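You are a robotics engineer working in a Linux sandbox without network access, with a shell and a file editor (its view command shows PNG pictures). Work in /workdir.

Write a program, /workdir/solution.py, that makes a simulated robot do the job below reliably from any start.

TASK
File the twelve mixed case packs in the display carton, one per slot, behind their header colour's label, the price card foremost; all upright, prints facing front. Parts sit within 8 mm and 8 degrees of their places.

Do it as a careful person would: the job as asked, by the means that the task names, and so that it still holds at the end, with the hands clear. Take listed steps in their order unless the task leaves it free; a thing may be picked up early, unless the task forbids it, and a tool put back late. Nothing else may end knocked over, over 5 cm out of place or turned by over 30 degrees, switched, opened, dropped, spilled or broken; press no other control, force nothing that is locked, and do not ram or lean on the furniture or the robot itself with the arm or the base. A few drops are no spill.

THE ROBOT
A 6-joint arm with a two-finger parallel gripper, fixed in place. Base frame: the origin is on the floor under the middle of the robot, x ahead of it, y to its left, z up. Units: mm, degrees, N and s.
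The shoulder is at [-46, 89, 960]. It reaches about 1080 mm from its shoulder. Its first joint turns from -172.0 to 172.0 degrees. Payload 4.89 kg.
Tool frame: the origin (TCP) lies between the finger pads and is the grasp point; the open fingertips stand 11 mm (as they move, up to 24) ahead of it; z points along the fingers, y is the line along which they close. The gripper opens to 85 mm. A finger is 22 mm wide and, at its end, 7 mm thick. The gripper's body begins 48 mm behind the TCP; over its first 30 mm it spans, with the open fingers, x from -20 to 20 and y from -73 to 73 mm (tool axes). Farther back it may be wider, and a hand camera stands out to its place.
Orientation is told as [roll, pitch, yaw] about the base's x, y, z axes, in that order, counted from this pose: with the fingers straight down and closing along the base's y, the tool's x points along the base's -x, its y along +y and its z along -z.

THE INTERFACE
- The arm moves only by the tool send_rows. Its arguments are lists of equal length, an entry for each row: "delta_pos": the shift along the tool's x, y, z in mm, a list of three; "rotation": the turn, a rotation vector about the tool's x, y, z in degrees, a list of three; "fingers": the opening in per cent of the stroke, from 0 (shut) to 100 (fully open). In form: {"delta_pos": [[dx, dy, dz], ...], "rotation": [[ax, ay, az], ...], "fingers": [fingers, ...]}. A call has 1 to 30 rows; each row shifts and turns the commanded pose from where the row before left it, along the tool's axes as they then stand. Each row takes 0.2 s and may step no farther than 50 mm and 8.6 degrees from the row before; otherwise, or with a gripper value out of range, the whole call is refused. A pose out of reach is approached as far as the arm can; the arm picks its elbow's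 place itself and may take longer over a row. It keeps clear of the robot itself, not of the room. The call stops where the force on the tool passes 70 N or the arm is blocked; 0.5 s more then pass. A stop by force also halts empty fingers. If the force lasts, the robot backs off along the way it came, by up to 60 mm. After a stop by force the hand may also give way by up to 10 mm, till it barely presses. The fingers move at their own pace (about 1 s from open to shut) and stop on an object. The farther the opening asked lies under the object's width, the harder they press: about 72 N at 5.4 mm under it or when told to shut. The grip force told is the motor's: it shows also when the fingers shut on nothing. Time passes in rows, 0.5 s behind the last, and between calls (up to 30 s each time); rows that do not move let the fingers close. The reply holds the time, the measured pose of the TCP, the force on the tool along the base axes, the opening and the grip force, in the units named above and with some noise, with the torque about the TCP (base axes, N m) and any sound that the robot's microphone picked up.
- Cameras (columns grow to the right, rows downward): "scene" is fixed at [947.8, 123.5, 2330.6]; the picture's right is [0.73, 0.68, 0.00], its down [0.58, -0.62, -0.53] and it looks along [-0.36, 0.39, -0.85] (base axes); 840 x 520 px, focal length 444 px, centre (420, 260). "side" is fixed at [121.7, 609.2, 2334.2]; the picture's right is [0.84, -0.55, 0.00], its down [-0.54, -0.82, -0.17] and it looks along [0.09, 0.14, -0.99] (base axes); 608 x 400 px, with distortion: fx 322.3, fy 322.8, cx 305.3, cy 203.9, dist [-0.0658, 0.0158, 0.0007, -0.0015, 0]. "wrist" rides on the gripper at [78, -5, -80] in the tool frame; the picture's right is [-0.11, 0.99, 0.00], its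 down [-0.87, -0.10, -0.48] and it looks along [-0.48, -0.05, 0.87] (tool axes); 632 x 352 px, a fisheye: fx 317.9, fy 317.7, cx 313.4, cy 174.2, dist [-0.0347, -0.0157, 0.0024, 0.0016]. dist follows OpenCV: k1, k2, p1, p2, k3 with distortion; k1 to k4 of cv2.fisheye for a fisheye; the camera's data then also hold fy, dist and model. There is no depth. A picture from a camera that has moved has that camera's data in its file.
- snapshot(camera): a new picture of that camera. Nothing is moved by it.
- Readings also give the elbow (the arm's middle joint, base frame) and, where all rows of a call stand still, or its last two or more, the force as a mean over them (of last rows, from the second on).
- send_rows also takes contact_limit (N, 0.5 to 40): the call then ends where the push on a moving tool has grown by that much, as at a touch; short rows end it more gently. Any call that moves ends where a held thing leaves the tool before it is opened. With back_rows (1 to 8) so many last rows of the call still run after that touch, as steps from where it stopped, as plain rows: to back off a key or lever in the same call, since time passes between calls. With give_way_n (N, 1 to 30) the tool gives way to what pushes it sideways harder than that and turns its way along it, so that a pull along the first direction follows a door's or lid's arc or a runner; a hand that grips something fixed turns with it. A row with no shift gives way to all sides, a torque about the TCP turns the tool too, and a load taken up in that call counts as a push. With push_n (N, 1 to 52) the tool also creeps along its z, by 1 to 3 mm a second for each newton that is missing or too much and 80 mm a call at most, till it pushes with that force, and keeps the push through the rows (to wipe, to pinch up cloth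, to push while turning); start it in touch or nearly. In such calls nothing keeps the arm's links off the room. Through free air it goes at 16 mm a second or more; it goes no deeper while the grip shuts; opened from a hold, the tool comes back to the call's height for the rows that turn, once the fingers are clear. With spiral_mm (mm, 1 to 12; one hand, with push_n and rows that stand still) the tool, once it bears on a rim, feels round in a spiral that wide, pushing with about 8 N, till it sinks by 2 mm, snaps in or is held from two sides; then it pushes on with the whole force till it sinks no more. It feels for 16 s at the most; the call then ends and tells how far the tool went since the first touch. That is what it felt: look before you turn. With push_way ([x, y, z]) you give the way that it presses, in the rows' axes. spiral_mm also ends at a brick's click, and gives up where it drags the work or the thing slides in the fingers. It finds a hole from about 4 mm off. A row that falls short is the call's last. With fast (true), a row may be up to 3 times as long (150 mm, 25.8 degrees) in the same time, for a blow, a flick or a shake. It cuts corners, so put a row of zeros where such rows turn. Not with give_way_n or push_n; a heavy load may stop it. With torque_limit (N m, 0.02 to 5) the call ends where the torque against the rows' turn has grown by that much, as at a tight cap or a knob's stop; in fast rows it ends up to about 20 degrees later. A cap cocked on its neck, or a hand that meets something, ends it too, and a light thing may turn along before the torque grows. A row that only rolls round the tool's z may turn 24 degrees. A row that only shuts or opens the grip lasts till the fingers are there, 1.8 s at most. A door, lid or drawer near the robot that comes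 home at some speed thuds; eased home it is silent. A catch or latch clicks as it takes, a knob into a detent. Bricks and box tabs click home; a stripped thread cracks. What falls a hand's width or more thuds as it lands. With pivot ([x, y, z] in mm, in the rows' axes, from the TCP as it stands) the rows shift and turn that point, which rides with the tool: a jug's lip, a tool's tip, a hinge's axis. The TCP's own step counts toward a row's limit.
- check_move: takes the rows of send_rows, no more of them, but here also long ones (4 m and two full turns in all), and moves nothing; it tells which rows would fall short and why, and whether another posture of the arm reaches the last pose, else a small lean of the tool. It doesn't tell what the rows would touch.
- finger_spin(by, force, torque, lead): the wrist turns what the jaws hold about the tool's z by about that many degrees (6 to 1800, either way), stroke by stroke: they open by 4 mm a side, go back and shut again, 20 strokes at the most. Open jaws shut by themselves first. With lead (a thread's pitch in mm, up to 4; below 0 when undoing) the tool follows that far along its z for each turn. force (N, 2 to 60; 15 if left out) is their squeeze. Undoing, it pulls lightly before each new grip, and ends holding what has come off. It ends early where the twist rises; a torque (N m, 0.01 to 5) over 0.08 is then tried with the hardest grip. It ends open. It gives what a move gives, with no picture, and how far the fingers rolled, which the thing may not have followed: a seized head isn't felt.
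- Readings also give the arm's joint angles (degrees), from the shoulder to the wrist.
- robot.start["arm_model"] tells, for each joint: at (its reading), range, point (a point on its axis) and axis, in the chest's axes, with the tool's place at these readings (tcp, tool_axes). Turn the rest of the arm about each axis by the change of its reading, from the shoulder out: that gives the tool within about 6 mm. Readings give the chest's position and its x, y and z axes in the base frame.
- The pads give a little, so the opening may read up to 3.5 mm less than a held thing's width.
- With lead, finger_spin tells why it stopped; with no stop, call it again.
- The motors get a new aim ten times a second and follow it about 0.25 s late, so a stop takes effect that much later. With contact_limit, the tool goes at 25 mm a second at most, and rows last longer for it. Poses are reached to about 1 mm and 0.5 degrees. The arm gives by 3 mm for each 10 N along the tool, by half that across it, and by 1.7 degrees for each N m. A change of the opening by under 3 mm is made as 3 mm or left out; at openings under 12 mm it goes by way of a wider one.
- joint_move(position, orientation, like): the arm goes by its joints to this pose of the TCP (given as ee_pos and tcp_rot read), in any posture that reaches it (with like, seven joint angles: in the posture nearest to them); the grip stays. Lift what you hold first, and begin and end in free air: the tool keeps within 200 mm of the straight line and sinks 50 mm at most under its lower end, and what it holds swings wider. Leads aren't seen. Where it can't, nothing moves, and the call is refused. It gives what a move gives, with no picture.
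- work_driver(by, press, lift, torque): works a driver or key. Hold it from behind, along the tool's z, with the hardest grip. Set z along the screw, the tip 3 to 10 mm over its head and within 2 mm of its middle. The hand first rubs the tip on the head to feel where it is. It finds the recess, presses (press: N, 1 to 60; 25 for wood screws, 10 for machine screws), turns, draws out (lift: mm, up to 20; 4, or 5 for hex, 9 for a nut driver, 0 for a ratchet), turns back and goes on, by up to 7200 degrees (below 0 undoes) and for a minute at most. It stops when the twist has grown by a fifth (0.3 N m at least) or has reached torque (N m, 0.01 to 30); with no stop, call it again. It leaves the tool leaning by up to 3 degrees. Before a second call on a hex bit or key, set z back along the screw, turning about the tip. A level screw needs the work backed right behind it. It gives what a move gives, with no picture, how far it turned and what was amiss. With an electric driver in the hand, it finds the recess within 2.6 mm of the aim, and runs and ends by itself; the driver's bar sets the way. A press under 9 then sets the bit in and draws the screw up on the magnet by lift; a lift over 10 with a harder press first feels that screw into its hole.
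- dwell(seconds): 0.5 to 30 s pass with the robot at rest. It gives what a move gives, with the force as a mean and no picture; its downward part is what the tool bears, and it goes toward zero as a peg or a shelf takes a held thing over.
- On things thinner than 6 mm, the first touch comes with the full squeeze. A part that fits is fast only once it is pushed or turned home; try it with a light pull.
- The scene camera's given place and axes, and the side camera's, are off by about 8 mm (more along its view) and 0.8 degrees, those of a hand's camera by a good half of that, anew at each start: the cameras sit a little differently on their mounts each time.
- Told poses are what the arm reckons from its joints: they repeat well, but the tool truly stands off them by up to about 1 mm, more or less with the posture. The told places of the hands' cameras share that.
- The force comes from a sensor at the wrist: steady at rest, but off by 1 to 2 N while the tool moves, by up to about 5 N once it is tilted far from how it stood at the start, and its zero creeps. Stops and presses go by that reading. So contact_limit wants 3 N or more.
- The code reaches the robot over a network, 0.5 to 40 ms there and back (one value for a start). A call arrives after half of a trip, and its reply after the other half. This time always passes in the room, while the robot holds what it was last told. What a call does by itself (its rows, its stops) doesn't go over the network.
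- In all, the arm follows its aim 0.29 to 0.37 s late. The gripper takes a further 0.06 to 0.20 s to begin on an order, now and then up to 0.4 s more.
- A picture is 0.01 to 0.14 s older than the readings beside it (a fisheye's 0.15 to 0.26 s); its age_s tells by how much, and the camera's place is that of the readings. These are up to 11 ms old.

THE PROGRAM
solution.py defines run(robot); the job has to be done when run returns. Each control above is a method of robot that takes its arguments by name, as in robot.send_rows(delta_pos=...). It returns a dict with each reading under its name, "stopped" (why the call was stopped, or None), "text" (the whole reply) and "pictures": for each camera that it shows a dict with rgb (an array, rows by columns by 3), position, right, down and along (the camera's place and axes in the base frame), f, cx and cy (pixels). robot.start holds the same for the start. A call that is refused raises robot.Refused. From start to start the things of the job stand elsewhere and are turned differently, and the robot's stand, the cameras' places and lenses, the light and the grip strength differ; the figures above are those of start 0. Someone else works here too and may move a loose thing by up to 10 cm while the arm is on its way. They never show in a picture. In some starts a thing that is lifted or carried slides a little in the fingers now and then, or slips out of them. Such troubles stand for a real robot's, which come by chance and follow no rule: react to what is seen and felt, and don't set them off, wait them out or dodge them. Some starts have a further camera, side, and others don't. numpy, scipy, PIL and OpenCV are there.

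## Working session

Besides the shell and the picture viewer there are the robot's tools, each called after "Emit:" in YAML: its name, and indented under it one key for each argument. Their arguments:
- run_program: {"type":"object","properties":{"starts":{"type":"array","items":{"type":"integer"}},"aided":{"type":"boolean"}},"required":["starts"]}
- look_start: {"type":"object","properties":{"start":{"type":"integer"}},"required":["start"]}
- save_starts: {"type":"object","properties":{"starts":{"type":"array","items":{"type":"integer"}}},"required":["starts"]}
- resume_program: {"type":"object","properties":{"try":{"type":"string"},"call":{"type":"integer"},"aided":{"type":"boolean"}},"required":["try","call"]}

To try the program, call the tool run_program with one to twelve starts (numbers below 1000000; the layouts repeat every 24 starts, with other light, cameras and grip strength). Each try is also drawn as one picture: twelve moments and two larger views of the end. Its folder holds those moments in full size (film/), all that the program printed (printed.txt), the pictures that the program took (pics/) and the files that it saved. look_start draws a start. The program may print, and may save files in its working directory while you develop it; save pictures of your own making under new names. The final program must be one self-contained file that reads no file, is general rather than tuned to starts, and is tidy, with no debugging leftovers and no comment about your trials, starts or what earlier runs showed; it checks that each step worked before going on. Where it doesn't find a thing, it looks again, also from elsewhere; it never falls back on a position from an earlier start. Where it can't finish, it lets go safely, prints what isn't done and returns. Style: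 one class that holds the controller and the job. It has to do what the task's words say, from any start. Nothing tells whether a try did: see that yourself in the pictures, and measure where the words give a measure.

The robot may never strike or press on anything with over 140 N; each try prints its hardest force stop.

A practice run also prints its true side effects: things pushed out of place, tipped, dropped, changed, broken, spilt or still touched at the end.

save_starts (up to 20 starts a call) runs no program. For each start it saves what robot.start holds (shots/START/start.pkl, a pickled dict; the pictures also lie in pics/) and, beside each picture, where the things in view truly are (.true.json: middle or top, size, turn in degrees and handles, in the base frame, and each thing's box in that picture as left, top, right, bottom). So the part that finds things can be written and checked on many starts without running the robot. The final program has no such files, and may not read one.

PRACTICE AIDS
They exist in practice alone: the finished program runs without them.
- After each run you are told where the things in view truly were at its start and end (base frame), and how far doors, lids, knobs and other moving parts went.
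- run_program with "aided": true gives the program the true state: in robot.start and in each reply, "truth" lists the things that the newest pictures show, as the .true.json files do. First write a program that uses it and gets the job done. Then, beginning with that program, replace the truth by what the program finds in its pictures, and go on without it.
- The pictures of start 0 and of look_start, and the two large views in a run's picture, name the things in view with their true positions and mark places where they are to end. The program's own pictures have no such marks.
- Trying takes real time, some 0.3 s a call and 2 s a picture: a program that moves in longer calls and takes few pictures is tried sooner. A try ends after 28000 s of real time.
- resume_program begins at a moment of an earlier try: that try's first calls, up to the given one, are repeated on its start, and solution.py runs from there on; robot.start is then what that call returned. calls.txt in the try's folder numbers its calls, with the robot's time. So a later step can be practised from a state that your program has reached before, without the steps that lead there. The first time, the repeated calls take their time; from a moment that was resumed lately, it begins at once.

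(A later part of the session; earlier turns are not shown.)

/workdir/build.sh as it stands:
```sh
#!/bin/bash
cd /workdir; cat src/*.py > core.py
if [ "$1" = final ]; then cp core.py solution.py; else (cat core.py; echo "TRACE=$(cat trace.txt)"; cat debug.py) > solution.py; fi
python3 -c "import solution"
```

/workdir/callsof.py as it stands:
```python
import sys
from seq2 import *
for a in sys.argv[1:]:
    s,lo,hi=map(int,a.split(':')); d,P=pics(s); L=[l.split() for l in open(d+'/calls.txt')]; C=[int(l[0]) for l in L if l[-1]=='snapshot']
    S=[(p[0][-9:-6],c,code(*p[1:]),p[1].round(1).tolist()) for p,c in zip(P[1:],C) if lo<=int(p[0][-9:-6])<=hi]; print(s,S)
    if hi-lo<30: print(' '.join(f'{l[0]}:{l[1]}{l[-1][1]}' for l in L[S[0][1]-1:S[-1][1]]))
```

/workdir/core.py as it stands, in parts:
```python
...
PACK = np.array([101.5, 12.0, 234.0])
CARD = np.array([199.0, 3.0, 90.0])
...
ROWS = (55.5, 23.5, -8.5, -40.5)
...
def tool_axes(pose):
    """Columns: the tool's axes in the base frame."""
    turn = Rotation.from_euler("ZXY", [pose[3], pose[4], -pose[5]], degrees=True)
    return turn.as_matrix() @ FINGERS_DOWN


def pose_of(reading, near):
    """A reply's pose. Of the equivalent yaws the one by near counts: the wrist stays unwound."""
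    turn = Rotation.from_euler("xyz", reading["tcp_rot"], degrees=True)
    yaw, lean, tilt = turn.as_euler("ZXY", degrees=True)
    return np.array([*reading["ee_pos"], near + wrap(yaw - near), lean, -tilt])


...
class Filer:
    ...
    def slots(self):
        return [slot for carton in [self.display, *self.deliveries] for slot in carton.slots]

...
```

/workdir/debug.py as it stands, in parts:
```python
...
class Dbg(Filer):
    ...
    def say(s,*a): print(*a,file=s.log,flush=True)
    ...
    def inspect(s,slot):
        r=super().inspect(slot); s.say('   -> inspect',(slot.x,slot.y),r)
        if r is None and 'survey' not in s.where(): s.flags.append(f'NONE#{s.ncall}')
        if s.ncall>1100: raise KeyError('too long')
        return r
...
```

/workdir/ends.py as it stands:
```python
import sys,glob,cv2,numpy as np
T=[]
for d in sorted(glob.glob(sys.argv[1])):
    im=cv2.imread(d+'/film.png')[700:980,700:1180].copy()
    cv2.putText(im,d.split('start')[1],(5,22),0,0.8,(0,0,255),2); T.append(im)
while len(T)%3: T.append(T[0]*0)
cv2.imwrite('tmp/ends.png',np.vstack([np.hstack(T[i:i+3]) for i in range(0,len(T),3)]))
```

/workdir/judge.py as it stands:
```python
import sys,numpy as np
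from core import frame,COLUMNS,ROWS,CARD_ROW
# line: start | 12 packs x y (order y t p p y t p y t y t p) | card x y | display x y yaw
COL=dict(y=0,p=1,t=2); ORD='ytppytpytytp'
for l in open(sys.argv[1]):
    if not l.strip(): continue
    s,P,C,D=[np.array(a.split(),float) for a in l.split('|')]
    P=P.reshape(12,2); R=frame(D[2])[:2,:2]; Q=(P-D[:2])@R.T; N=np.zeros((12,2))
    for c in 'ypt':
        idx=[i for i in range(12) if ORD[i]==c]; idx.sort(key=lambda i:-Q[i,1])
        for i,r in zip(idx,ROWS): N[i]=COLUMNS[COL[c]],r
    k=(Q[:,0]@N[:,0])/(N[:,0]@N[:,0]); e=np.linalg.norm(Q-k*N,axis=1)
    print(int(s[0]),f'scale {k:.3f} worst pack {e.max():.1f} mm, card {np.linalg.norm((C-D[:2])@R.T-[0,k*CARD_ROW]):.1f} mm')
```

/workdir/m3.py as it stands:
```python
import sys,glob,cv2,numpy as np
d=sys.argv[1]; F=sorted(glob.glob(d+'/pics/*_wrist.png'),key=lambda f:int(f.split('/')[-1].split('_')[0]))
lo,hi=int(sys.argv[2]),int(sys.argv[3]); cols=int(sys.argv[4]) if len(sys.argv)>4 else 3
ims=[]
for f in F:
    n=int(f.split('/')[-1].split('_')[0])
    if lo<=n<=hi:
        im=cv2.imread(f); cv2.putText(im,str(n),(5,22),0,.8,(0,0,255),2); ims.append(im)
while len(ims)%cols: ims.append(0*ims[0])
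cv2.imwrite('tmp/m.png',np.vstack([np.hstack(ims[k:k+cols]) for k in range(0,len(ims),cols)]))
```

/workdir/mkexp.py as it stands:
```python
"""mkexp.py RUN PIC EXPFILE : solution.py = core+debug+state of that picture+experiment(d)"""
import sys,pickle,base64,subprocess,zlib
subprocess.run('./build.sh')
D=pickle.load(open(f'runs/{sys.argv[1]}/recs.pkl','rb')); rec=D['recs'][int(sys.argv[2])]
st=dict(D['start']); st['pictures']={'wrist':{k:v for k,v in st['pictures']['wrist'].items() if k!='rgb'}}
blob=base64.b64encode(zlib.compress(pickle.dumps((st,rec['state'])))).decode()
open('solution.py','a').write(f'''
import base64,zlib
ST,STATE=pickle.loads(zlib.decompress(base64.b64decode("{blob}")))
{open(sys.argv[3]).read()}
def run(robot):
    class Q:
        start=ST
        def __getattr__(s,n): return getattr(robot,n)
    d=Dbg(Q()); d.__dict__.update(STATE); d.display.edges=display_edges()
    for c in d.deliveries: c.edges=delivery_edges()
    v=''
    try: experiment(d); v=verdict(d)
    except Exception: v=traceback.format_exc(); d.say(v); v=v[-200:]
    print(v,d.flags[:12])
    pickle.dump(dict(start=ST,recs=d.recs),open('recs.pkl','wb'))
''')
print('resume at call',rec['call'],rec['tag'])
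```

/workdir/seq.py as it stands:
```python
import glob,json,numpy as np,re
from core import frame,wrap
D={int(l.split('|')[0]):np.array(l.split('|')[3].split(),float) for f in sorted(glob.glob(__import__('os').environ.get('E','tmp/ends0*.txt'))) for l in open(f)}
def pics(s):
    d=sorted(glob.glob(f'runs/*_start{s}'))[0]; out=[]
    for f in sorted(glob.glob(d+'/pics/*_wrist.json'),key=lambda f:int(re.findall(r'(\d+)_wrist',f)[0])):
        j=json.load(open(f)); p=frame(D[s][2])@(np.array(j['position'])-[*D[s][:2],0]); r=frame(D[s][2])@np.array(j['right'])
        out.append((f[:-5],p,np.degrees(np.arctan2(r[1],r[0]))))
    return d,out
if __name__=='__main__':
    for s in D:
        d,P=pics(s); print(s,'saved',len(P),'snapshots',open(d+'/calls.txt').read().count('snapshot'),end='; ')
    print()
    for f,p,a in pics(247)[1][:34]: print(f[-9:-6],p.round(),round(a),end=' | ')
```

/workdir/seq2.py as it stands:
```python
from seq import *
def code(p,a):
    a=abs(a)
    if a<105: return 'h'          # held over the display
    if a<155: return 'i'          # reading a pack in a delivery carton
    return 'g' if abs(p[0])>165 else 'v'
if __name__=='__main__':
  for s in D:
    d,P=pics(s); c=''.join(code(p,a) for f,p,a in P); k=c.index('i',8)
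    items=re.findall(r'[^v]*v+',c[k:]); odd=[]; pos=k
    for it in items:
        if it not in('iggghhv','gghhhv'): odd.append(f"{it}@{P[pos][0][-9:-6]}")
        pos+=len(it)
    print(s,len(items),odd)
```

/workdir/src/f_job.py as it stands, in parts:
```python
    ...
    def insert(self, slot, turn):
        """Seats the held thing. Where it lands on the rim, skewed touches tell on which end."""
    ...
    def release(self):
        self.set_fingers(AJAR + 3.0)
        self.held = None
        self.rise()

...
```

Emit:
run_program:
  starts: [900079]
  aided: true

```text
start 900079: the program ran to its end; ended at 82 s after 60 calls; force stops 0; side effects: none; picture: runs/056_start900079/film.png
truly, at the start (base frame, mm): yellow-topped case pack middle [822.0, 232.0, 890.0], turned -134.0 degrees; teal-topped case pack middle [412.0, 672.0, 890.0], turned 43.0 degrees; pink-topped case pack middle [769.0, 283.0, 890.0], turned -134.0 degrees; pink-topped case pack middle [742.0, 309.0, 890.0], turned -134.0 degrees; yellow-topped case pack middle [361.0, 726.0, 890.0], turned 43.0 degrees; teal-topped case pack middle [437.0, 646.0, 890.0], turned 43.0 degrees; pink-topped case pack middle [849.0, 207.0, 890.0], turned -134.0 degrees; yellow-topped case pack middle [387.0, 699.0, 890.0], turned 43.0 degrees; teal-topped case pack middle [311.0, 779.0, 890.0], turned 43.0 degrees; yellow-topped case pack middle [796.0, 257.0, 890.0], turned -134.0 degrees; teal-topped case pack middle [875.0, 181.0, 890.0], turned -134.0 degrees; pink-topped case pack middle [336.0, 752.0, 890.0], turned 43.0 degrees; price card middle [749.0, 177.0, 812.0], turned -44.0 degrees; delivery carton middle [798.0, 228.0, 789.0], turned -44.0 degrees
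truly, at the end (base frame, mm): yellow-topped case pack middle [822.0, 232.0, 890.0], turned -134.0 degrees; teal-topped case pack middle [412.0, 672.0, 890.0], turned 43.0 degrees; pink-topped case pack middle [769.0, 283.0, 890.0], turned -134.0 degrees; pink-topped case pack middle [742.0, 309.0, 890.0], turned -134.0 degrees; yellow-topped case pack middle [361.0, 726.0, 890.0], turned 43.0 degrees; teal-topped case pack middle [437.0, 646.0, 890.0], turned 43.0 degrees; pink-topped case pack middle [849.0, 207.0, 890.0], turned -134.0 degrees; yellow-topped case pack middle [387.0, 699.0, 890.0], turned 43.0 degrees; teal-topped case pack middle [311.0, 779.0, 890.0], turned 43.0 degrees; yellow-topped case pack middle [796.0, 257.0, 890.0], turned -134.0 degrees; teal-topped case pack middle [875.0, 181.0, 890.0], turned -134.0 degrees; pink-topped case pack middle [336.0, 752.0, 890.0], turned 43.0 degrees; price card middle [749.0, 177.0, 812.0], turned -44.0 degrees; delivery carton middle [798.0, 228.0, 789.0], turned -44.0 degrees
```

```bash
cd /workdir && cat > x4.py <<'EOF'
def experiment(d):
    d.reading=d.robot.dwell(seconds=.5); d.pose=pose_of(d.reading,-46.); d.opening=0.0
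    d.held=SimpleNamespace(size=PACK,foot=np.array([0,0,PACK[2]*d.scale-12.5]),tilt=0.0,axes=tool_axes([0.]*6))
    for s in d.slots(): s.size=PACK if s.size[2]>100 else CARD
    for s in d.display.slots:
        s.full=s.checked=s.kind in('yellow','card') or s.y in ROWS[:2]
    for c,n in zip(d.deliveries,(5,4)):
        c.card.full=False
        for s in c.packs[:n]: s.full=False
    slot=[s for s in d.display.slots if (s.x,s.y)==(0,-8.5)][0]
    ok=d.insert(slot,0.0); print(ok)
    if ok:
        slot.full=True; d.release(); d.survey=lambda:None; d.run()
EOF
python3 mkexp.py 056_start900079 0 x4.py
```

```text
resume at call 60 
```

Emit:
resume_program:
  try: "051_start900079"
  call: 524
  aided: true

```text
start 900079: the program ran to its end; ended at 1612 s after 295 calls; force stops 0; side effects: none; picture: runs/057_start900079/film.png
truly, at the start (base frame, mm): yellow-topped case pack middle [822.0, 232.0, 890.0], turned -134.0 degrees; teal-topped case pack middle [412.0, 672.0, 890.0], turned 43.0 degrees; pink-topped case pack middle [769.0, 283.0, 890.0], turned -134.0 degrees; pink-topped case pack middle [742.0, 309.0, 890.0], turned -134.0 degrees; yellow-topped case pack middle [361.0, 726.0, 890.0], turned 43.0 degrees; teal-topped case pack middle [437.0, 646.0, 890.0], turned 43.0 degrees; pink-topped case pack middle [849.0, 207.0, 890.0], turned -134.0 degrees; yellow-topped case pack middle [387.0, 699.0, 890.0], turned 43.0 degrees; teal-topped case pack middle [311.0, 779.0, 890.0], turned 43.0 degrees; yellow-topped case pack middle [796.0, 257.0, 890.0], turned -134.0 degrees; teal-topped case pack middle [875.0, 181.0, 890.0], turned -134.0 degrees; pink-topped case pack middle [336.0, 752.0, 890.0], turned 43.0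 degrees; price card middle [749.0, 177.0, 812.0], turned -44.0 degrees; delivery carton middle [798.0, 228.0, 789.0], turned -44.0 degrees
truly, at the end (base frame, mm): yellow-topped case pack middle [527.0, 575.0, 890.0], turned -46.0 degrees; teal-topped case pack middle [690.0, 404.0, 890.0], turned -46.0 degrees; pink-topped case pack middle [608.0, 489.0, 890.0], turned -46.0 degrees; pink-topped case pack middle [627.0, 506.0, 890.0], turned -46.0 degrees; yellow-topped case pack middle [478.0, 526.0, 890.0], turned -46.0 degrees; teal-topped case pack middle [707.0, 419.0, 890.0], turned -46.0 degrees; pink-topped case pack middle [553.0, 433.0, 890.0], turned -46.0 degrees; yellow-topped case pack middle [503.0, 550.0, 890.0], turned -46.0 degrees; teal-topped case pack middle [660.0, 371.0, 890.0], turned -46.0 degrees; yellow-topped case pack middle [553.0, 598.0, 890.0], turned -46.0 degrees; teal-topped case pack middle [639.0, 353.0, 890.0], turned -46.0 degrees; pink-topped case pack middle [582.0, 461.0, 890.0], turned -47.0 degrees; price card middle [534.0, 418.0, 812.0], turned -46.0 degrees; display carton middle [587.0, 466.0, 789.0], turned -46.0 degrees
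True
Everything is filed.
VERDICT BAD 9 worst 6.7 [('yello', 7, 0, 3), ('teal-', 7, 0, 3), ('yello', 7, 0, 3), ('yello', 7, 0, 3)] ['held#3', 'h40#13', 'cling#13', 'held#16', 'h37#25', 'cling#25', 'held#28', 'h43#37', 'cling#37', 'held#40', 'h37#57', 'cling#57']
```

```bash
cd /workdir && grep -E "LOWER|held err" runs/057*/log.txt | head -50
```

```text
   held err [ 5.9 -0.2  7. ] tilt 4 yaw 0
   LOWER (0.0, -8.5) along 0.0 skew 0.0 h 39.8
   held err [5.7 0.  7.1] tilt 4 yaw 0
   LOWER (0.0, -8.5) along 0.0 skew 2.7 h 37.5
   held err [ 6.2 -0.1  7.2] tilt 4 yaw 0
   LOWER (0.0, -8.5) along -2.0 skew -2.7 h 42.6
   held err [ 6.3 -0.1  7.6] tilt 4 yaw 0
   LOWER (0.0, -8.5) along -4.0 skew 2.7 h 37.4
   held err [6.1 0.  8.1] tilt 4 yaw 0
   LOWER (0.0, -8.5) along -6.0 skew -2.7 h 43.8
   held err [6.7 0.6 8. ] tilt 4 yaw 0
   LOWER (0.0, -8.5) along -8.0 skew 2.7 h 37.5
   held err [ 6.6 -0.5  7.6] tilt 4 yaw 0
   LOWER (0.0, -8.5) along -10.0 skew -2.7 h 44.5
   held err [6.8 0.5 7.9] tilt 4 yaw 0
   LOWER (0.0, -8.5) along -12.0 skew 2.7 h 37.9
   held err [7.2 0.3 8.3] tilt 4 yaw 0
   LOWER (0.0, -8.5) along -14.0 skew -2.7 h 45.4
   held err [7.4 0.  7.8] tilt 5 yaw 0
   LOWER (0.0, -8.5) along -16.0 skew 2.7 h 38.9
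   held err [7.8 0.3 7.4] tilt 5 yaw 0
   LOWER (0.0, -8.5) along -18.0 skew -2.7 h -5.5
   held err [-0.1 -0.1 -0.8] tilt 0 yaw 0
   held err [-0.1 -0.1 -0.8] tilt 0 yaw 0
   held err [ 0.7  0.6 -0.5] tilt 0 yaw 0
   held err [ 0.4  0.2 -6.2] tilt 0 yaw 0
   held err [ 0.4 -0.3 -5.8] tilt 0 yaw 0
   LOWER (108.0, -8.5) along 0.0 skew 0.0 h 5.9
   held err [ 1.   0.3 -0.3] tilt 0 yaw -180
   held err [ 1.   0.3 -0.3] tilt 0 yaw -180
   held err [1.2 0.1 0.3] tilt 0 yaw -180
   held err [ 0.5 -0.1 -0.4] tilt 0 yaw 180
   held err [ 0.6  0.  -2.3] tilt 0 yaw -180
   LOWER (0.0, -40.5) along 0.0 skew 0.0 h 2.6
   held err [ 1.2  0.4 -0.4] tilt 0 yaw 180
   held err [ 1.2  0.4 -0.4] tilt 0 yaw 180
   held err [ 0.9  0.3 -0.4] tilt 0 yaw 180
   held err [ 0.4 -0.3  0.4] tilt 0 yaw 180
   held err [ 0.5  0.1 -0.1] tilt 0 yaw -180
   LOWER (108.0, -40.5) along 0.0 skew 0.0 h -0.1
```

```bash
cd /workdir && cat > tmp/ends051.txt <<'EOF'
900001|406 665 559 516 492 603 510 628 382 635 596 567 525 653 438 711 576 536 424 690 612 588 474 578|458 555|494 607 -35
900027|359 613 540 465 448 538 470 565 399 666 562 491 511 614 380 638 605 543 421 687 584 518 492 590|430 516|475 570 -39
900053|388 663 512 451 427 530 449 554 362 633 585 532 476 584 409 682 540 480 343 612 562 505 499 610|409 509|456 563 -42
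900105|496 605 620 411 620 560 577 521 524 626 697 476 547 498 554 651 674 458 477 587 649 434 599 541|526 482|579 525 -50
900131|523 616 688 470 624 562 602 540 499 588 711 494 649 591 539 637 668 445 562 660 728 514 583 516|563 495|609 547 -41
900157|399 545 597 432 485 476 465 447 414 567 579 411 508 505 435 601 619 464 378 518 560 384 524 526|450 427|492 482 -37
900183|361 655 525 510 407 553 436 576 382 672 498 488 475 610 408 697 544 530 339 639 475 469 458 598|388 536|437 578 -50
900209|399 546 600 447 488 480 507 506 455 622 640 501 550 565 417 572 618 468 442 604 580 419 529 537|474 461|514 516 -36
900235|527 470 714 360 598 395 620 414 504 449 694 340 638 433 548 491 670 318 571 512 646 293 572 370|556 354|602 398 -46
900261|353 563 571 473 445 504 493 550 424 630 543 451 472 529 400 609 523 430 376 587 499 408 423 486|407 468|454 512 -47
900287|560 556 697 389 643 489 681 531 604 604 718 413 665 510 540 530 744 441 585 582 764 465 618 461|603 445|646 492 -42
EOF
python3 judge.py tmp/ends051.txt; E=tmp/ends051.txt python3 seq2.py
echo "1|527 575 690 404 608 489 627 506 478 526 707 419 553 433 503 550 660 371 553 598 639 353 582 461|534 418|587 466 -46.3" > tmp/x.txt
sed 's/^    print(int/    print((Q-k*N).round(1).tolist());print(int/' judge.py > tmp/j.py; PYTHONPATH=. python3 tmp/j.py tmp/x.txt; grep -E "search dis" runs/057*/log.txt | tail -8; cat final_err.py | head -30
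```

```text
900001 scale 0.985 worst pack 5.5 mm, card 1.8 mm
900027 scale 1.086 worst pack 4.4 mm, card 1.7 mm
900053 scale 1.081 worst pack 4.6 mm, card 1.2 mm
900105 scale 1.050 worst pack 5.1 mm, card 1.5 mm
900131 scale 1.026 worst pack 4.4 mm, card 1.8 mm
900157 scale 1.050 worst pack 5.2 mm, card 0.5 mm
900183 scale 1.001 worst pack 6.5 mm, card 1.7 mm
900209 scale 1.025 worst pack 5.9 mm, card 0.3 mm
900235 scale 0.970 worst pack 4.4 mm, card 0.5 mm
900261 scale 0.991 worst pack 4.2 mm, card 1.0 mm
900287 scale 0.982 worst pack 4.7 mm, card 1.2 mm
900001 13 ['igggiiggghhv@511']
900027 13 ['iggghhhv@381']
900053 13 []
900105 13 []
900131 13 ['igggiggghhv@052', 'iggiiggghhv@580']
900157 13 []
900183 13 ['iggghhhhv@169', 'iggghhhhv@453']
900209 13 ['iggghhhhhhhv@209']
900235 13 ['iggghhiggghhv@173', 'gghhhvv@260', 'hhhhvv@310']
900261 13 ['igggiiggghhv@386']
900287 13 ['iggghhhv@327']
   search dis 0.82 moved [-0.2 -0.4  0.  -0. ] err [ 1.3  0.9 -0.6 -0.8] 2nd 0.31
   search dis 0.82 moved [-0.3  0.2  0.   0. ] err [ 1.   0.9 -0.6 -0.7] 2nd 0.28
   search dis 0.83 moved [ 0.6 -0.5  0.   0.2] err [ 1.1  0.3 -0.6 -0.5] 2nd 0.45
   search dis 0.87 moved [-0.   0.1  0.  -0.1] err [ 1.   0.4 -0.6 -0.6] 2nd 0.37
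   search dis 0.87 moved [-0.3 -0.4  0.   0.1] err [ 1.1 -0.1 -0.6 -0.5] 2nd 0.66
   search dis 0.8 moved [ 0.1 -0.2  0.   0.1] err [ 1.3 -0.2 -0.6 -0.4] 2nd 0.24
   search dis 0.8 moved [ 0.  0.  0. -0.] err [ 1.3 -0.2 -0.6 -0.4] 2nd 0.43
   search dis 0.89 moved [-0.2 -0.   0.  -0.1] err [ 1.2 -0.3 -0.6 -0.4] 2nd 0.65
import pickle,sys,glob,numpy as np
from core import *
np.set_printoptions(precision=1,suppress=True,linewidth=200)
for d in sorted(glob.glob(sys.argv[1])):
    try: R=pickle.load(open(d+'/recs.pkl','rb'))['recs']
    except Exception as e: print(d,e); continue
    T=R[-1]['truth']; st=R[-1]['state']
    D=[t for t in T if 'display' in t['name']]
    if not D: print(d,'no display'); continue
    D=D[0]; sc=D['size'][0]/328.0 if D['size'][0]>D['size'][1] else D['size'][1]/328.
    print(d,'size',D['size'],'scale est',round(st['scale'],3),'disp est',st['display'].place,'true',D['centre'],D['yaw'])
    out=[]
    for t in T:
        if 'topped case' in t['name']:
            p=frame(st['display'].place[3])@(np.array(t['centre'])-D['centre'])
            x=min(COLUMNS,key=lambda x:abs(x*st['scale']-p[0])); y=min(ROWS,key=lambda y:abs(y*st['scale']-p[1]))
            out.append((y,x,round(p[0]-x*st['scale'],1),round(p[1]-y*st['scale'],1),t['tilt']))
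    for y in ROWS: print('   row',y,[tuple(float(v) for v in o[2:]) for o in sorted(out) if o[0]==y])Traceback (most recent call last):
  File "/workdir/tmp/j.py", line 2, in <module>
    from core import frame,COLUMNS,ROWS,CARD_ROW
  File "/workdir/core.py", line 12, in <module>
    import cv2
ModuleNotFoundError: No module named 'cv2'
```

```bash
cd /workdir && cp tmp/j.py j3.py; python3 j3.py tmp/x.txt; python3 final_err.py 'runs/057*'; python3 ends.py 'runs/051_*'
```

```text
[[-2.0, 6.2], [-2.3, 5.9], [-2.1, 5.3], [-1.3, -4.2], [-0.4, 7.0], [-1.4, -6.5], [0.4, -3.0], [-0.5, 6.6], [0.8, -3.5], [-0.6, 5.8], [-0.7, 3.9], [0.2, 2.2]]
1 scale 1.095 worst pack 7.0 mm, card 2.1 mm
runs/057_start900079 size [357.0, 173.0, 62.0] scale est 1.09 disp est [587.6 464.9 757.4 -46.4] true [587.0, 466.0, 789.0] -46.0
   row 55.5 [(-1.3, 5.8, 3.0), (-1.4, -4.0, 2.0), (-1.0, -6.0, 3.0)]
   row 23.5 [(-2.6, 6.0, 3.0), (-2.2, 5.4, 3.0), (-1.8, 6.3, 3.0)]
   row -8.5 [(-1.0, 6.3, 3.0), (0.2, 2.2, 1.0), (1.4, -3.3, 2.0)]
   row -40.5 [(-0.9, 6.6, 3.0), (0.5, -3.2, 2.0), (-0.0, 3.9, 2.0)]
```

View /workdir/tmp/ends.png

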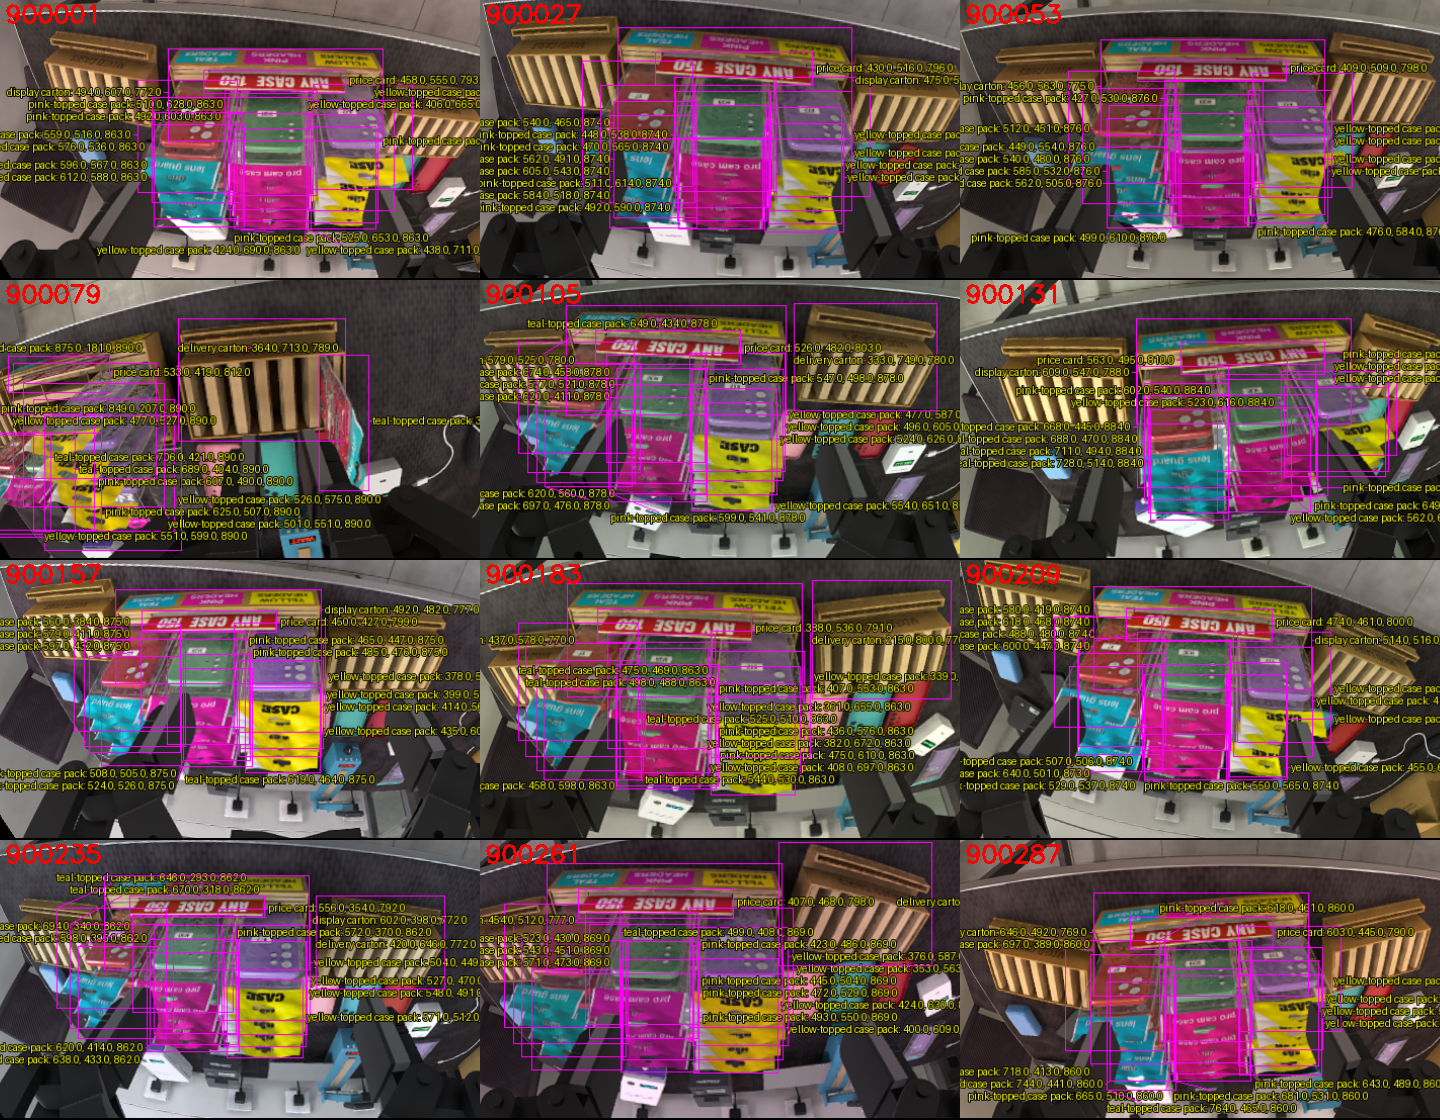

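```bash
cd /workdir && E=tmp/ends051.txt python3 callsof.py 900131:36:90 900209:209:330 | cut -c1-1500; python3 m3.py runs/051_start900131 42 72 3
```

```text
900131 [('038', 30, 'g', [-244.2, -87.5, 1139.7]), ('041', 33, 'g', [-390.6, -272.7, 1087.8]), ('045', 36, 'g', [-408.0, -100.3, 1138.9]), ('048', 39, 'g', [-338.4, -233.8, 1108.6]), ('052', 42, 'i', [-101.2, -48.6, 1108.2]), ('057', 46, 'g', [214.1, -89.3, 1137.7]), ('062', 50, 'g', [365.8, -153.7, 1139.7]), ('065', 53, 'g', [261.1, -307.4, 1088.8]), ('069', 56, 'i', [28.2, -95.5, 1112.5]), ('072', 59, 'g', [203.9, -133.8, 1120.8]), ('083', 67, 'g', [219.5, -67.4, 1068.9]), ('086', 70, 'g', [219.2, -67.4, 1133.7]), ('090', 73, 'h', [-186.7, -150.8, 1202.2])]
900209 [('209', 176, 'i', [137.9, -146.4, 1101.4]), ('213', 179, 'g', [314.2, -181.5, 1113.3]), ('221', 187, 'g', [322.2, -118.8, 1060.6]), ('225', 190, 'g', [322.5, -118.6, 1126.7]), ('228', 193, 'h', [-77.8, -176.2, 1193.7]), ('231', 196, 'h', [-79.2, 59.0, 1158.0]), ('245', 208, 'h', [-78.5, 58.3, 1156.4]), ('274', 235, 'h', [-81.7, 59.8, 1156.3]), ('288', 247, 'h', [-81.8, 58.1, 1157.0]), ('302', 260, 'h', [-81.0, 56.9, 1157.2]), ('316', 273, 'h', [-78.7, 58.3, 1156.6])]
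```

View /workdir/tmp/m.png

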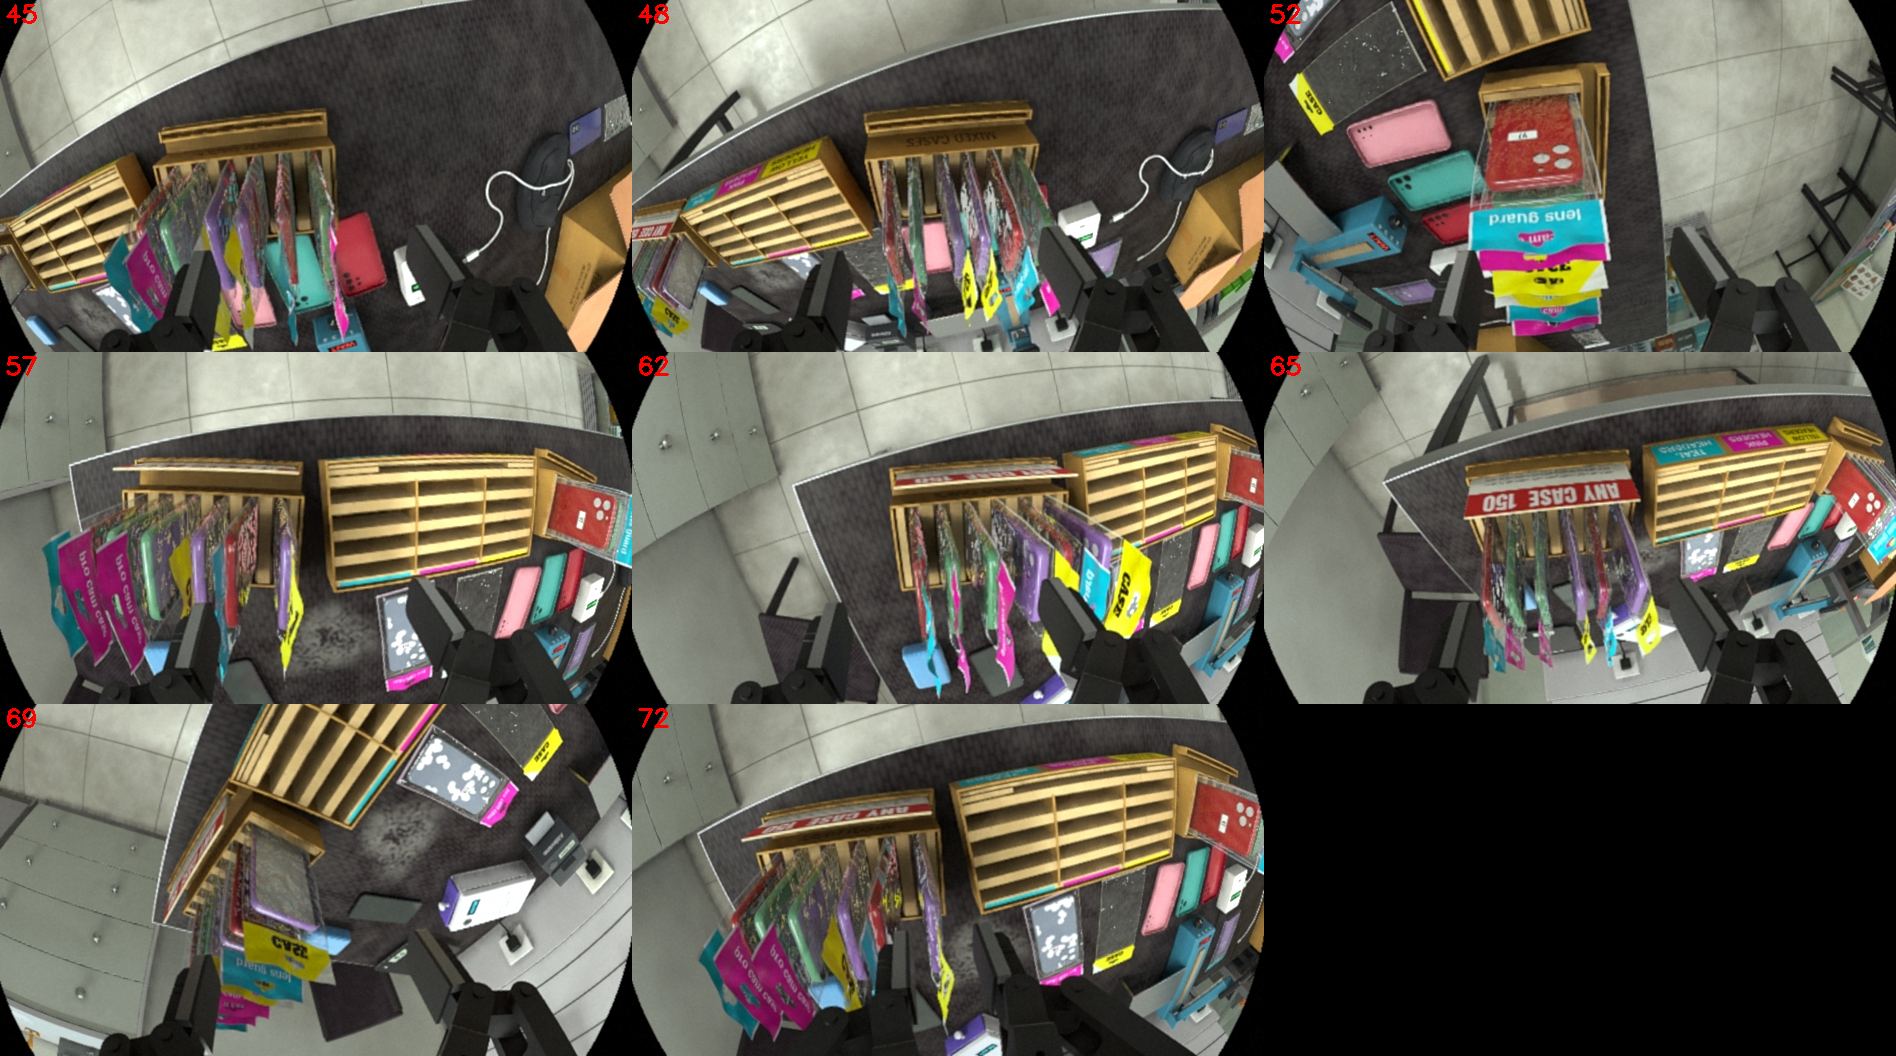

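```bash
cd /workdir && sed -i 's/s.ncall>1100/s.ncall>3000/' debug.py && ./build.sh && cat >> solution.py <<'EOF'

_old=Dbg.draw_out
def _inj(s):
    r=_old(s)
    if r:
        rng=s.__dict__.setdefault('rng',np.random.default_rng(int(abs(s.robot.start['ee_pos'][0])*10)))
        h=s.held; th=rng.uniform(-6,6) if h.size is PACK else rng.uniform(-3,3); dx=0 if h.size is PACK else rng.choice([-5,-3.5,3.5,5])
        w=tool_axes([0,0,0,0,0,h.tilt])@h.foot+[dx,0,0]; h.tilt+=th; h.axes=tool_axes([0,0,0,0,0,h.tilt]); h.foot=w@h.axes
        s.say('   INJECT',round(th,1),dx)
    return r
Dbg.draw_out=_inj
EOF
```

```text
(no output)
```

Emit:
run_program:
  starts: [5002,5011,5016,5023]
  aided: true

```text
start 5002: the program ran to its end; ended at 4102 s after 1845 calls; force stops 0; side effects: none; picture: runs/058_start5002/film.png
truly, at the start (base frame, mm): yellow-topped case pack middle [397.0, 681.0, 883.0], turned 39.0 degrees; teal-topped case pack middle [419.0, 653.0, 883.0], turned 39.0 degrees; pink-topped case pack middle [855.0, 70.0, 883.0], turned -140.0 degrees; pink-topped case pack middle [460.0, 602.0, 883.0], turned 39.0 degrees; yellow-topped case pack middle [483.0, 574.0, 883.0], turned 39.0 degrees; teal-topped case pack middle [506.0, 546.0, 883.0], turned 39.0 degrees; pink-topped case pack middle [790.0, 147.0, 883.0], turned 40.0 degrees; yellow-topped case pack middle [809.0, 124.0, 883.0], turned 40.0 degrees; teal-topped case pack middle [442.0, 625.0, 883.0], turned 39.0 degrees; yellow-topped case pack middle [763.0, 179.0, 883.0], turned 40.0 degrees; teal-topped case pack middle [836.0, 92.0, 883.0], turned 40.0 degrees; pink-topped case pack middle [882.0, 37.0, 883.0], turned -140.0 degrees; price card middle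 [754.0, 51.0, 806.0], turned -50.0 degrees; delivery carton middle [808.0, 96.0, 783.0], turned -50.0 degrees; display carton middle [625.0, 346.0, 783.0], turned -50.0 degrees
truly, at the end (base frame, mm): yellow-topped case pack middle [518.0, 413.0, 883.0], turned -51.0 degrees; teal-topped case pack middle [671.0, 236.0, 882.0], turned -51.0 degrees; pink-topped case pack middle [615.0, 344.0, 883.0], turned -51.0 degrees; pink-topped case pack middle [640.0, 364.0, 882.0], turned -51.0 degrees; yellow-topped case pack middle [550.0, 436.0, 882.0], turned -51.0 degrees; teal-topped case pack middle [721.0, 282.0, 882.0], turned -51.0 degrees; pink-topped case pack middle [666.0, 384.0, 882.0], turned -51.0 degrees; yellow-topped case pack middle [571.0, 455.0, 883.0], turned -50.0 degrees; teal-topped case pack middle [691.0, 255.0, 883.0], turned -51.0 degrees; yellow-topped case pack middle [601.0, 481.0, 882.0], turned -51.0 degrees; teal-topped case pack middle [740.0, 295.0, 882.0], turned -51.0 degrees; pink-topped case pack middle [593.0, 322.0, 883.0], turned -51.0 degrees; price card middle [570.0, 306.0, 806.0], turned -51.0 degrees; display carton middle [625.0, 350.0, 783.0], turned -51.0 degrees
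Everything is filed.
VERDICT OK 13 worst 6.6 [] ['held#83', 'held#86', 'h51#94', 'cling#94', 'held#97', 'h54#106', 'cling#106', 'held#109', 'h49#118', 'cling#118', 'held#121', 'h55#130']

start 5011: the program ran to its end; ended at 4172 s after 1925 calls; force stops 0; side effects: pack d1 was pushed out of place; sleeve was pushed out of place; picture: runs/058_start5011/film.png
truly, at the start (base frame, mm): yellow-topped case pack middle [860.0, 203.0, 862.0], turned -143.0 degrees; teal-topped case pack middle [884.0, 171.0, 862.0], turned -143.0 degrees; pink-topped case pack middle [421.0, 672.0, 862.0], turned 38.0 degrees; pink-topped case pack middle [442.0, 647.0, 862.0], turned 38.0 degrees; yellow-topped case pack middle [919.0, 124.0, 862.0], turned 37.0 degrees; teal-topped case pack middle [482.0, 595.0, 862.0], turned 38.0 degrees; pink-topped case pack middle [462.0, 621.0, 862.0], turned -142.0 degrees; yellow-topped case pack middle [845.0, 224.0, 862.0], turned -143.0 degrees; teal-topped case pack middle [385.0, 719.0, 862.0], turned 38.0 degrees; yellow-topped case pack middle [822.0, 255.0, 862.0], turned 37.0 degrees; teal-topped case pack middle [900.0, 150.0, 862.0], turned -143.0 degrees; pink-topped case pack middle [401.0, 698.0, 862.0], turned -142.0 degrees; price card middle [807.0, 138.0, 792.0], turned -53.0 degrees; delivery carton middle [858.0, 176.0, 772.0], turned -53.0 degrees
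truly, at the end (base frame, mm): yellow-topped case pack middle [595.0, 588.0, 862.0], turned -34.0 degrees; teal-topped case pack middle [798.0, 513.0, 862.0], turned -34.0 degrees; pink-topped case pack middle [680.0, 531.0, 862.0], turned -34.0 degrees; pink-topped case pack middle [697.0, 557.0, 862.0], turned -34.0 degrees; yellow-topped case pack middle [572.0, 558.0, 862.0], turned -34.0 degrees; teal-topped case pack middle [784.0, 493.0, 862.0], turned -34.0 degrees; pink-topped case pack middle [712.0, 572.0, 862.0], turned -34.0 degrees; yellow-topped case pack middle [610.0, 615.0, 862.0], turned -34.0 degrees; teal-topped case pack middle [767.0, 472.0, 862.0], turned -34.0 degrees; yellow-topped case pack middle [622.0, 632.0, 862.0], turned -34.0 degrees; teal-topped case pack middle [748.0, 441.0, 862.0], turned -34.0 degrees; pink-topped case pack middle [658.0, 497.0, 862.0], turned -34.0 degrees; price card middle [648.0, 478.0, 792.0], turned -34.0 degrees; delivery carton middle [420.0, 646.0, 772.0], turned -52.0 degrees; display carton middle [683.0, 533.0, 772.0], turned -34.0 degrees
Everything is filed.
VERDICT BAD 12 worst 6.9 [('teal-', 7, 0, 3)] ['held#72', 'held#75', 'h49#84', 'cling#84', 'held#87', 'h52#96', 'cling#96', 'h47#108', 'cling#108', 'held#111', 'h53#120', 'cling#120']

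start 5016: the program ran to its end; ended at 3375 s after 1509 calls; force stops 0; side effects: none; picture: runs/058_start5016/film.png
truly, at the start (base frame, mm): yellow-topped case pack middle [170.0, 790.0, 874.0], turned 63.0 degrees; teal-topped case pack middle [200.0, 775.0, 874.0], turned 63.0 degrees; pink-topped case pack middle [230.0, 760.0, 874.0], turned 63.0 degrees; pink-topped case pack middle [260.0, 744.0, 874.0], turned 63.0 degrees; yellow-topped case pack middle [321.0, 714.0, 874.0], turned 63.0 degrees; teal-topped case pack middle [291.0, 729.0, 874.0], turned 63.0 degrees; pink-topped case pack middle [715.0, 286.0, 874.0], turned -125.0 degrees; yellow-topped case pack middle [771.0, 247.0, 874.0], turned -125.0 degrees; teal-topped case pack middle [660.0, 325.0, 874.0], turned -125.0 degrees; yellow-topped case pack middle [632.0, 344.0, 874.0], turned -125.0 degrees; teal-topped case pack middle [744.0, 266.0, 874.0], turned -125.0 degrees; pink-topped case pack middle [688.0, 305.0, 874.0], turned -125.0 degrees; price card middle [651.0, 229.0, 802.0], turned -35.0 degrees; display carton middle [468.0, 514.0, 780.0], turned -36.0 degrees
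truly, at the end (base frame, mm): yellow-topped case pack middle [381.0, 565.0, 874.0], turned -36.0 degrees; teal-topped case pack middle [561.0, 444.0, 874.0], turned -36.0 degrees; pink-topped case pack middle [448.0, 474.0, 874.0], turned -36.0 degrees; pink-topped case pack middle [468.0, 499.0, 874.0], turned -36.0 degrees; yellow-topped case pack middle [401.0, 595.0, 874.0], turned -36.0 degrees; teal-topped case pack middle [573.0, 462.0, 874.0], turned -36.0 degrees; pink-topped case pack middle [485.0, 526.0, 874.0], turned -36.0 degrees; yellow-topped case pack middle [366.0, 544.0, 874.0], turned -36.0 degrees; teal-topped case pack middle [599.0, 495.0, 874.0], turned -36.0 degrees; yellow-topped case pack middle [423.0, 624.0, 874.0], turned -36.0 degrees; teal-topped case pack middle [542.0, 417.0, 874.0], turned -36.0 degrees; pink-topped case pack middle [510.0, 560.0, 874.0], turned -36.0 degrees; price card middle [435.0, 458.0, 802.0], turned -36.0 degrees; display carton middle [475.0, 510.0, 780.0], turned -36.0 degrees
Everything is filed.
VERDICT OK 13 worst 6.5 [] ['h48#87', 'cling#87', 'h51#99', 'cling#99', 'h45#111', 'cling#111', 'held#193', 'held#196', 'h47#211', 'cling#211', 'held#214', 'h50#225']

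start 5023: the program ran to its end; ended at 6460 s after 2901 calls; force stops 0; side effects: none; picture: runs/058_start5023/film.png
truly, at the start (base frame, mm): yellow-topped case pack middle [822.0, 232.0, 890.0], turned -134.0 degrees; teal-topped case pack middle [412.0, 673.0, 890.0], turned 43.0 degrees; pink-topped case pack middle [769.0, 283.0, 890.0], turned -134.0 degrees; pink-topped case pack middle [742.0, 309.0, 890.0], turned -134.0 degrees; yellow-topped case pack middle [361.0, 726.0, 890.0], turned 43.0 degrees; teal-topped case pack middle [437.0, 646.0, 890.0], turned 43.0 degrees; pink-topped case pack middle [849.0, 207.0, 890.0], turned -134.0 degrees; yellow-topped case pack middle [387.0, 699.0, 890.0], turned 43.0 degrees; teal-topped case pack middle [311.0, 779.0, 890.0], turned 43.0 degrees; yellow-topped case pack middle [796.0, 258.0, 890.0], turned -134.0 degrees; teal-topped case pack middle [875.0, 181.0, 890.0], turned -134.0 degrees; pink-topped case pack middle [336.0, 753.0, 890.0], turned 43.0 degrees; price card middle [748.0, 177.0, 812.0], turned -44.0 degrees
truly, at the end (base frame, mm): yellow-topped case pack middle [522.0, 573.0, 890.0], turned -47.0 degrees; teal-topped case pack middle [690.0, 403.0, 890.0], turned -47.0 degrees; pink-topped case pack middle [608.0, 490.0, 890.0], turned -47.0 degrees; pink-topped case pack middle [635.0, 512.0, 890.0], turned -47.0 degrees; yellow-topped case pack middle [454.0, 816.0, 854.0], turned -137.0 degrees; teal-topped case pack middle [715.0, 427.0, 890.0], turned -47.0 degrees; pink-topped case pack middle [553.0, 439.0, 890.0], turned -47.0 degrees; yellow-topped case pack middle [496.0, 543.0, 890.0], turned -47.0 degrees; teal-topped case pack middle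 [655.0, 373.0, 890.0], turned -47.0 degrees; yellow-topped case pack middle [554.0, 599.0, 890.0], turned -47.0 degrees; teal-topped case pack middle [632.0, 349.0, 890.0], turned -47.0 degrees; pink-topped case pack middle [584.0, 465.0, 890.0], turned -47.0 degrees; price card middle [533.0, 421.0, 812.0], turned -47.0 degrees; display carton middle [586.0, 468.0, 789.0], turned -47.0 degrees
Not filed: a yellow pack.
VERDICT BAD 11 worst 6.1 [('yello', 243, -90, 109), ('yello', 7, 0, 3)] ['held#80', 'held#83', 'h46#100', 'cling#100', 'held#103', 'h43#121', 'cling#121', 'held#124', 'h50#141', 'cling#141', 'held#144', 'h43#161']
```

```bash
cd /workdir && cat > inj.py <<'EOF'
import glob,sys,re
for f in sorted(glob.glob(sys.argv[1]+'/log.txt')):
    print(f); cur=None; out=[]
    for l in open(f):
        if 'INJECT' in l: cur=[l.split()[1:],[]]; out.append(cur)
        if 'LOWER' in l and cur:
            m=re.search(r'\((.*?)\) along (\S+) skew (\S+) h (\S+)',l); cur[1].append((m[1],float(m[2]),float(m[4])))
    for a,L in out:
        if L: print(' ',*a,L[0][0],'n',len(L),'end',L[-1][1:],' '.join(f'{x:.0f}:{h:.0f}' for _,x,h in L) if len(L)>abs(L[-1][1])/2+4 or a[1]!='0' else '')
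EOF
python3 inj.py 'runs/058*'
```

```text
runs/058_start5002/log.txt
  -4.6 0 -108.0, 55.5 n 10 end (16.0, 4.3) 
  -3.4 0 0.0, 55.5 n 8 end (12.0, 0.4) 
  -3.1 0 -108.0, 23.5 n 6 end (8.0, 32.9) 
  3.7 0 108.0, 55.5 n 11 end (-18.0, 0.4) 
  -2.7 5.0 0.0, -66.0 n 6 end (8.0, 1.5) 0:42 0:44 2:40 4:46 6:41 8:2
  -5.6 0 108.0, 23.5 n 12 end (20.0, 4.3) 
  0.3 0 -108.0, -8.5 n 1 end (0.0, 3.9) 
  -0.8 0 0.0, 23.5 n 1 end (0.0, 2.0) 
  -2.1 0 108.0, -8.5 n 6 end (8.0, 0.0) 
  5.9 0 108.0, -40.5 n 14 end (-24.0, 9.6) 
  -5.6 0 -108.0, -40.5 n 11 end (18.0, 5.6) 
  1.7 0 0.0, -8.5 n 5 end (-6.0, 5.2) 
  -1.2 0 0.0, -40.5 n 4 end (4.0, 5.8) 
runs/058_start5011/log.txt
  -1.8 0 -108.0, 55.5 n 6 end (8.0, -0.1) 
  -2.8 0 -108.0, 23.5 n 8 end (12.0, 0.7) 
  4.0 0 0.0, 55.5 n 8 end (-12.0, 1.5) 
  -1.2 0 108.0, 55.5 n 4 end (4.0, 0.3) 
  -1.5 -5.0 0.0, -66.0 n 3 end (-2.0, 2.1) 0:47 0:45 -2:2
  1.8 0 -108.0, -8.5 n 3 end (-2.0, 0.1) 
  1.9 0 108.0, 23.5 n 5 end (-6.0, 0.6) 
  -4.6 0 0.0, 55.5 n 12 end (15.0, 1.3) 0:51 0:49 -2:45 -1:49 1:43 3:49 5:44 7:50 9:45 11:52 13:46 15:1
  -3.7 0 0.0, 23.5 n 8 end (12.0, 1.3) 
  4.7 0 0.0, -8.5 n 11 end (-18.0, 1.0) 
  -2.9 0 0.0, -40.5 n 8 end (12.0, 0.3) 
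  -5.5 0 108.0, -8.5 n 10 end (16.0, 1.6) 
  -2.2 0 108.0, -40.5 n 7 end (10.0, 0.5) 
  0.1 0 -108.0, -40.5 n 1 end (0.0, 0.3) 
runs/058_start5016/log.txt
  -0.8 0 -108.0, 55.5 n 4 end (4.0, -0.4) 
  -0.4 0 108.0, 55.5 n 1 end (0.0, 0.1) 
  -2.8 0 0.0, 55.5 n 5 end (6.0, 1.0) 
  -1.8 0 0.0, 23.5 n 5 end (6.0, 0.6) 
  -0.4 3.5 0.0, -66.0 n 4 end (4.0, 0.0) 0:46 0:48 2:44 4:0
  -4.3 0 -108.0, 23.5 n 10 end (16.0, 1.0) 
  4.0 0 108.0, 23.5 n 9 end (-14.0, 0.9) 
  6.0 0 0.0, -8.5 n 13 end (-22.0, 1.5) 
  -2.8 0 0.0, -40.5 n 8 end (12.0, 0.1) 
  0.7 0 108.0, -8.5 n 1 end (0.0, 0.4) 
  -0.5 0 -108.0, -8.5 n 1 end (0.0, 0.0) 
  -4.5 0 108.0, -40.5 n 10 end (16.0, 5.4) 
  4.7 0 -108.0, -40.5 n 11 end (-18.0, 0.9) 
runs/058_start5023/log.txt
  3.2 0 0.0, 55.5 n 11 end (-18.0, -0.8) 
  5.5 0 0.0, 23.5 n 17 end (-30.0, 0.8) 
  -2.0 0 -108.0, 55.5 n 10 end (11.0, -0.2) 0:77 0:49 -2:45 -1:50 1:44 3:51 5:45 7:52 9:46 11:-0
  0.3 0 -108.0, 23.5 n 1 end (0.0, -0.2) 
  1.4 3.5 0.0, -66.0 n 1 end (0.0, 1.8) 0:2
  2.9 0 108.0, 55.5 n 9 end (-14.0, -1.2) 
  0.7 0 108.0, 23.5 n 5 end (-6.0, -0.3) 
  0.1 0 -108.0, -8.5 n 1 end (0.0, -0.1) 
  -2.7 0 -108.0, -40.5 n 32 end (2.0, 31.4) 0:49 0:45 -2:39 -1:45 1:39 3:45 5:40 7:47 9:40 11:40 10:34 11:40 13:34 15:41 17:34 19:42 21:35 23:43 25:36 27:45 29:37 30:43 30:35 30:43 30:35 30:44 30:35 30:44 30:35 0:34 0:37 2:31
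  2.3 0 0.0, -8.5 n 13 end (-22.0, -5.0) 
  3.0 0 108.0, -8.5 n 9 end (-14.0, 0.3) 
  5.7 0 0.0, -40.5 n 15 end (-26.0, 32.5) 
  -2.0 0 108.0, -40.5 n 5 end (6.0, -0.3) 
```

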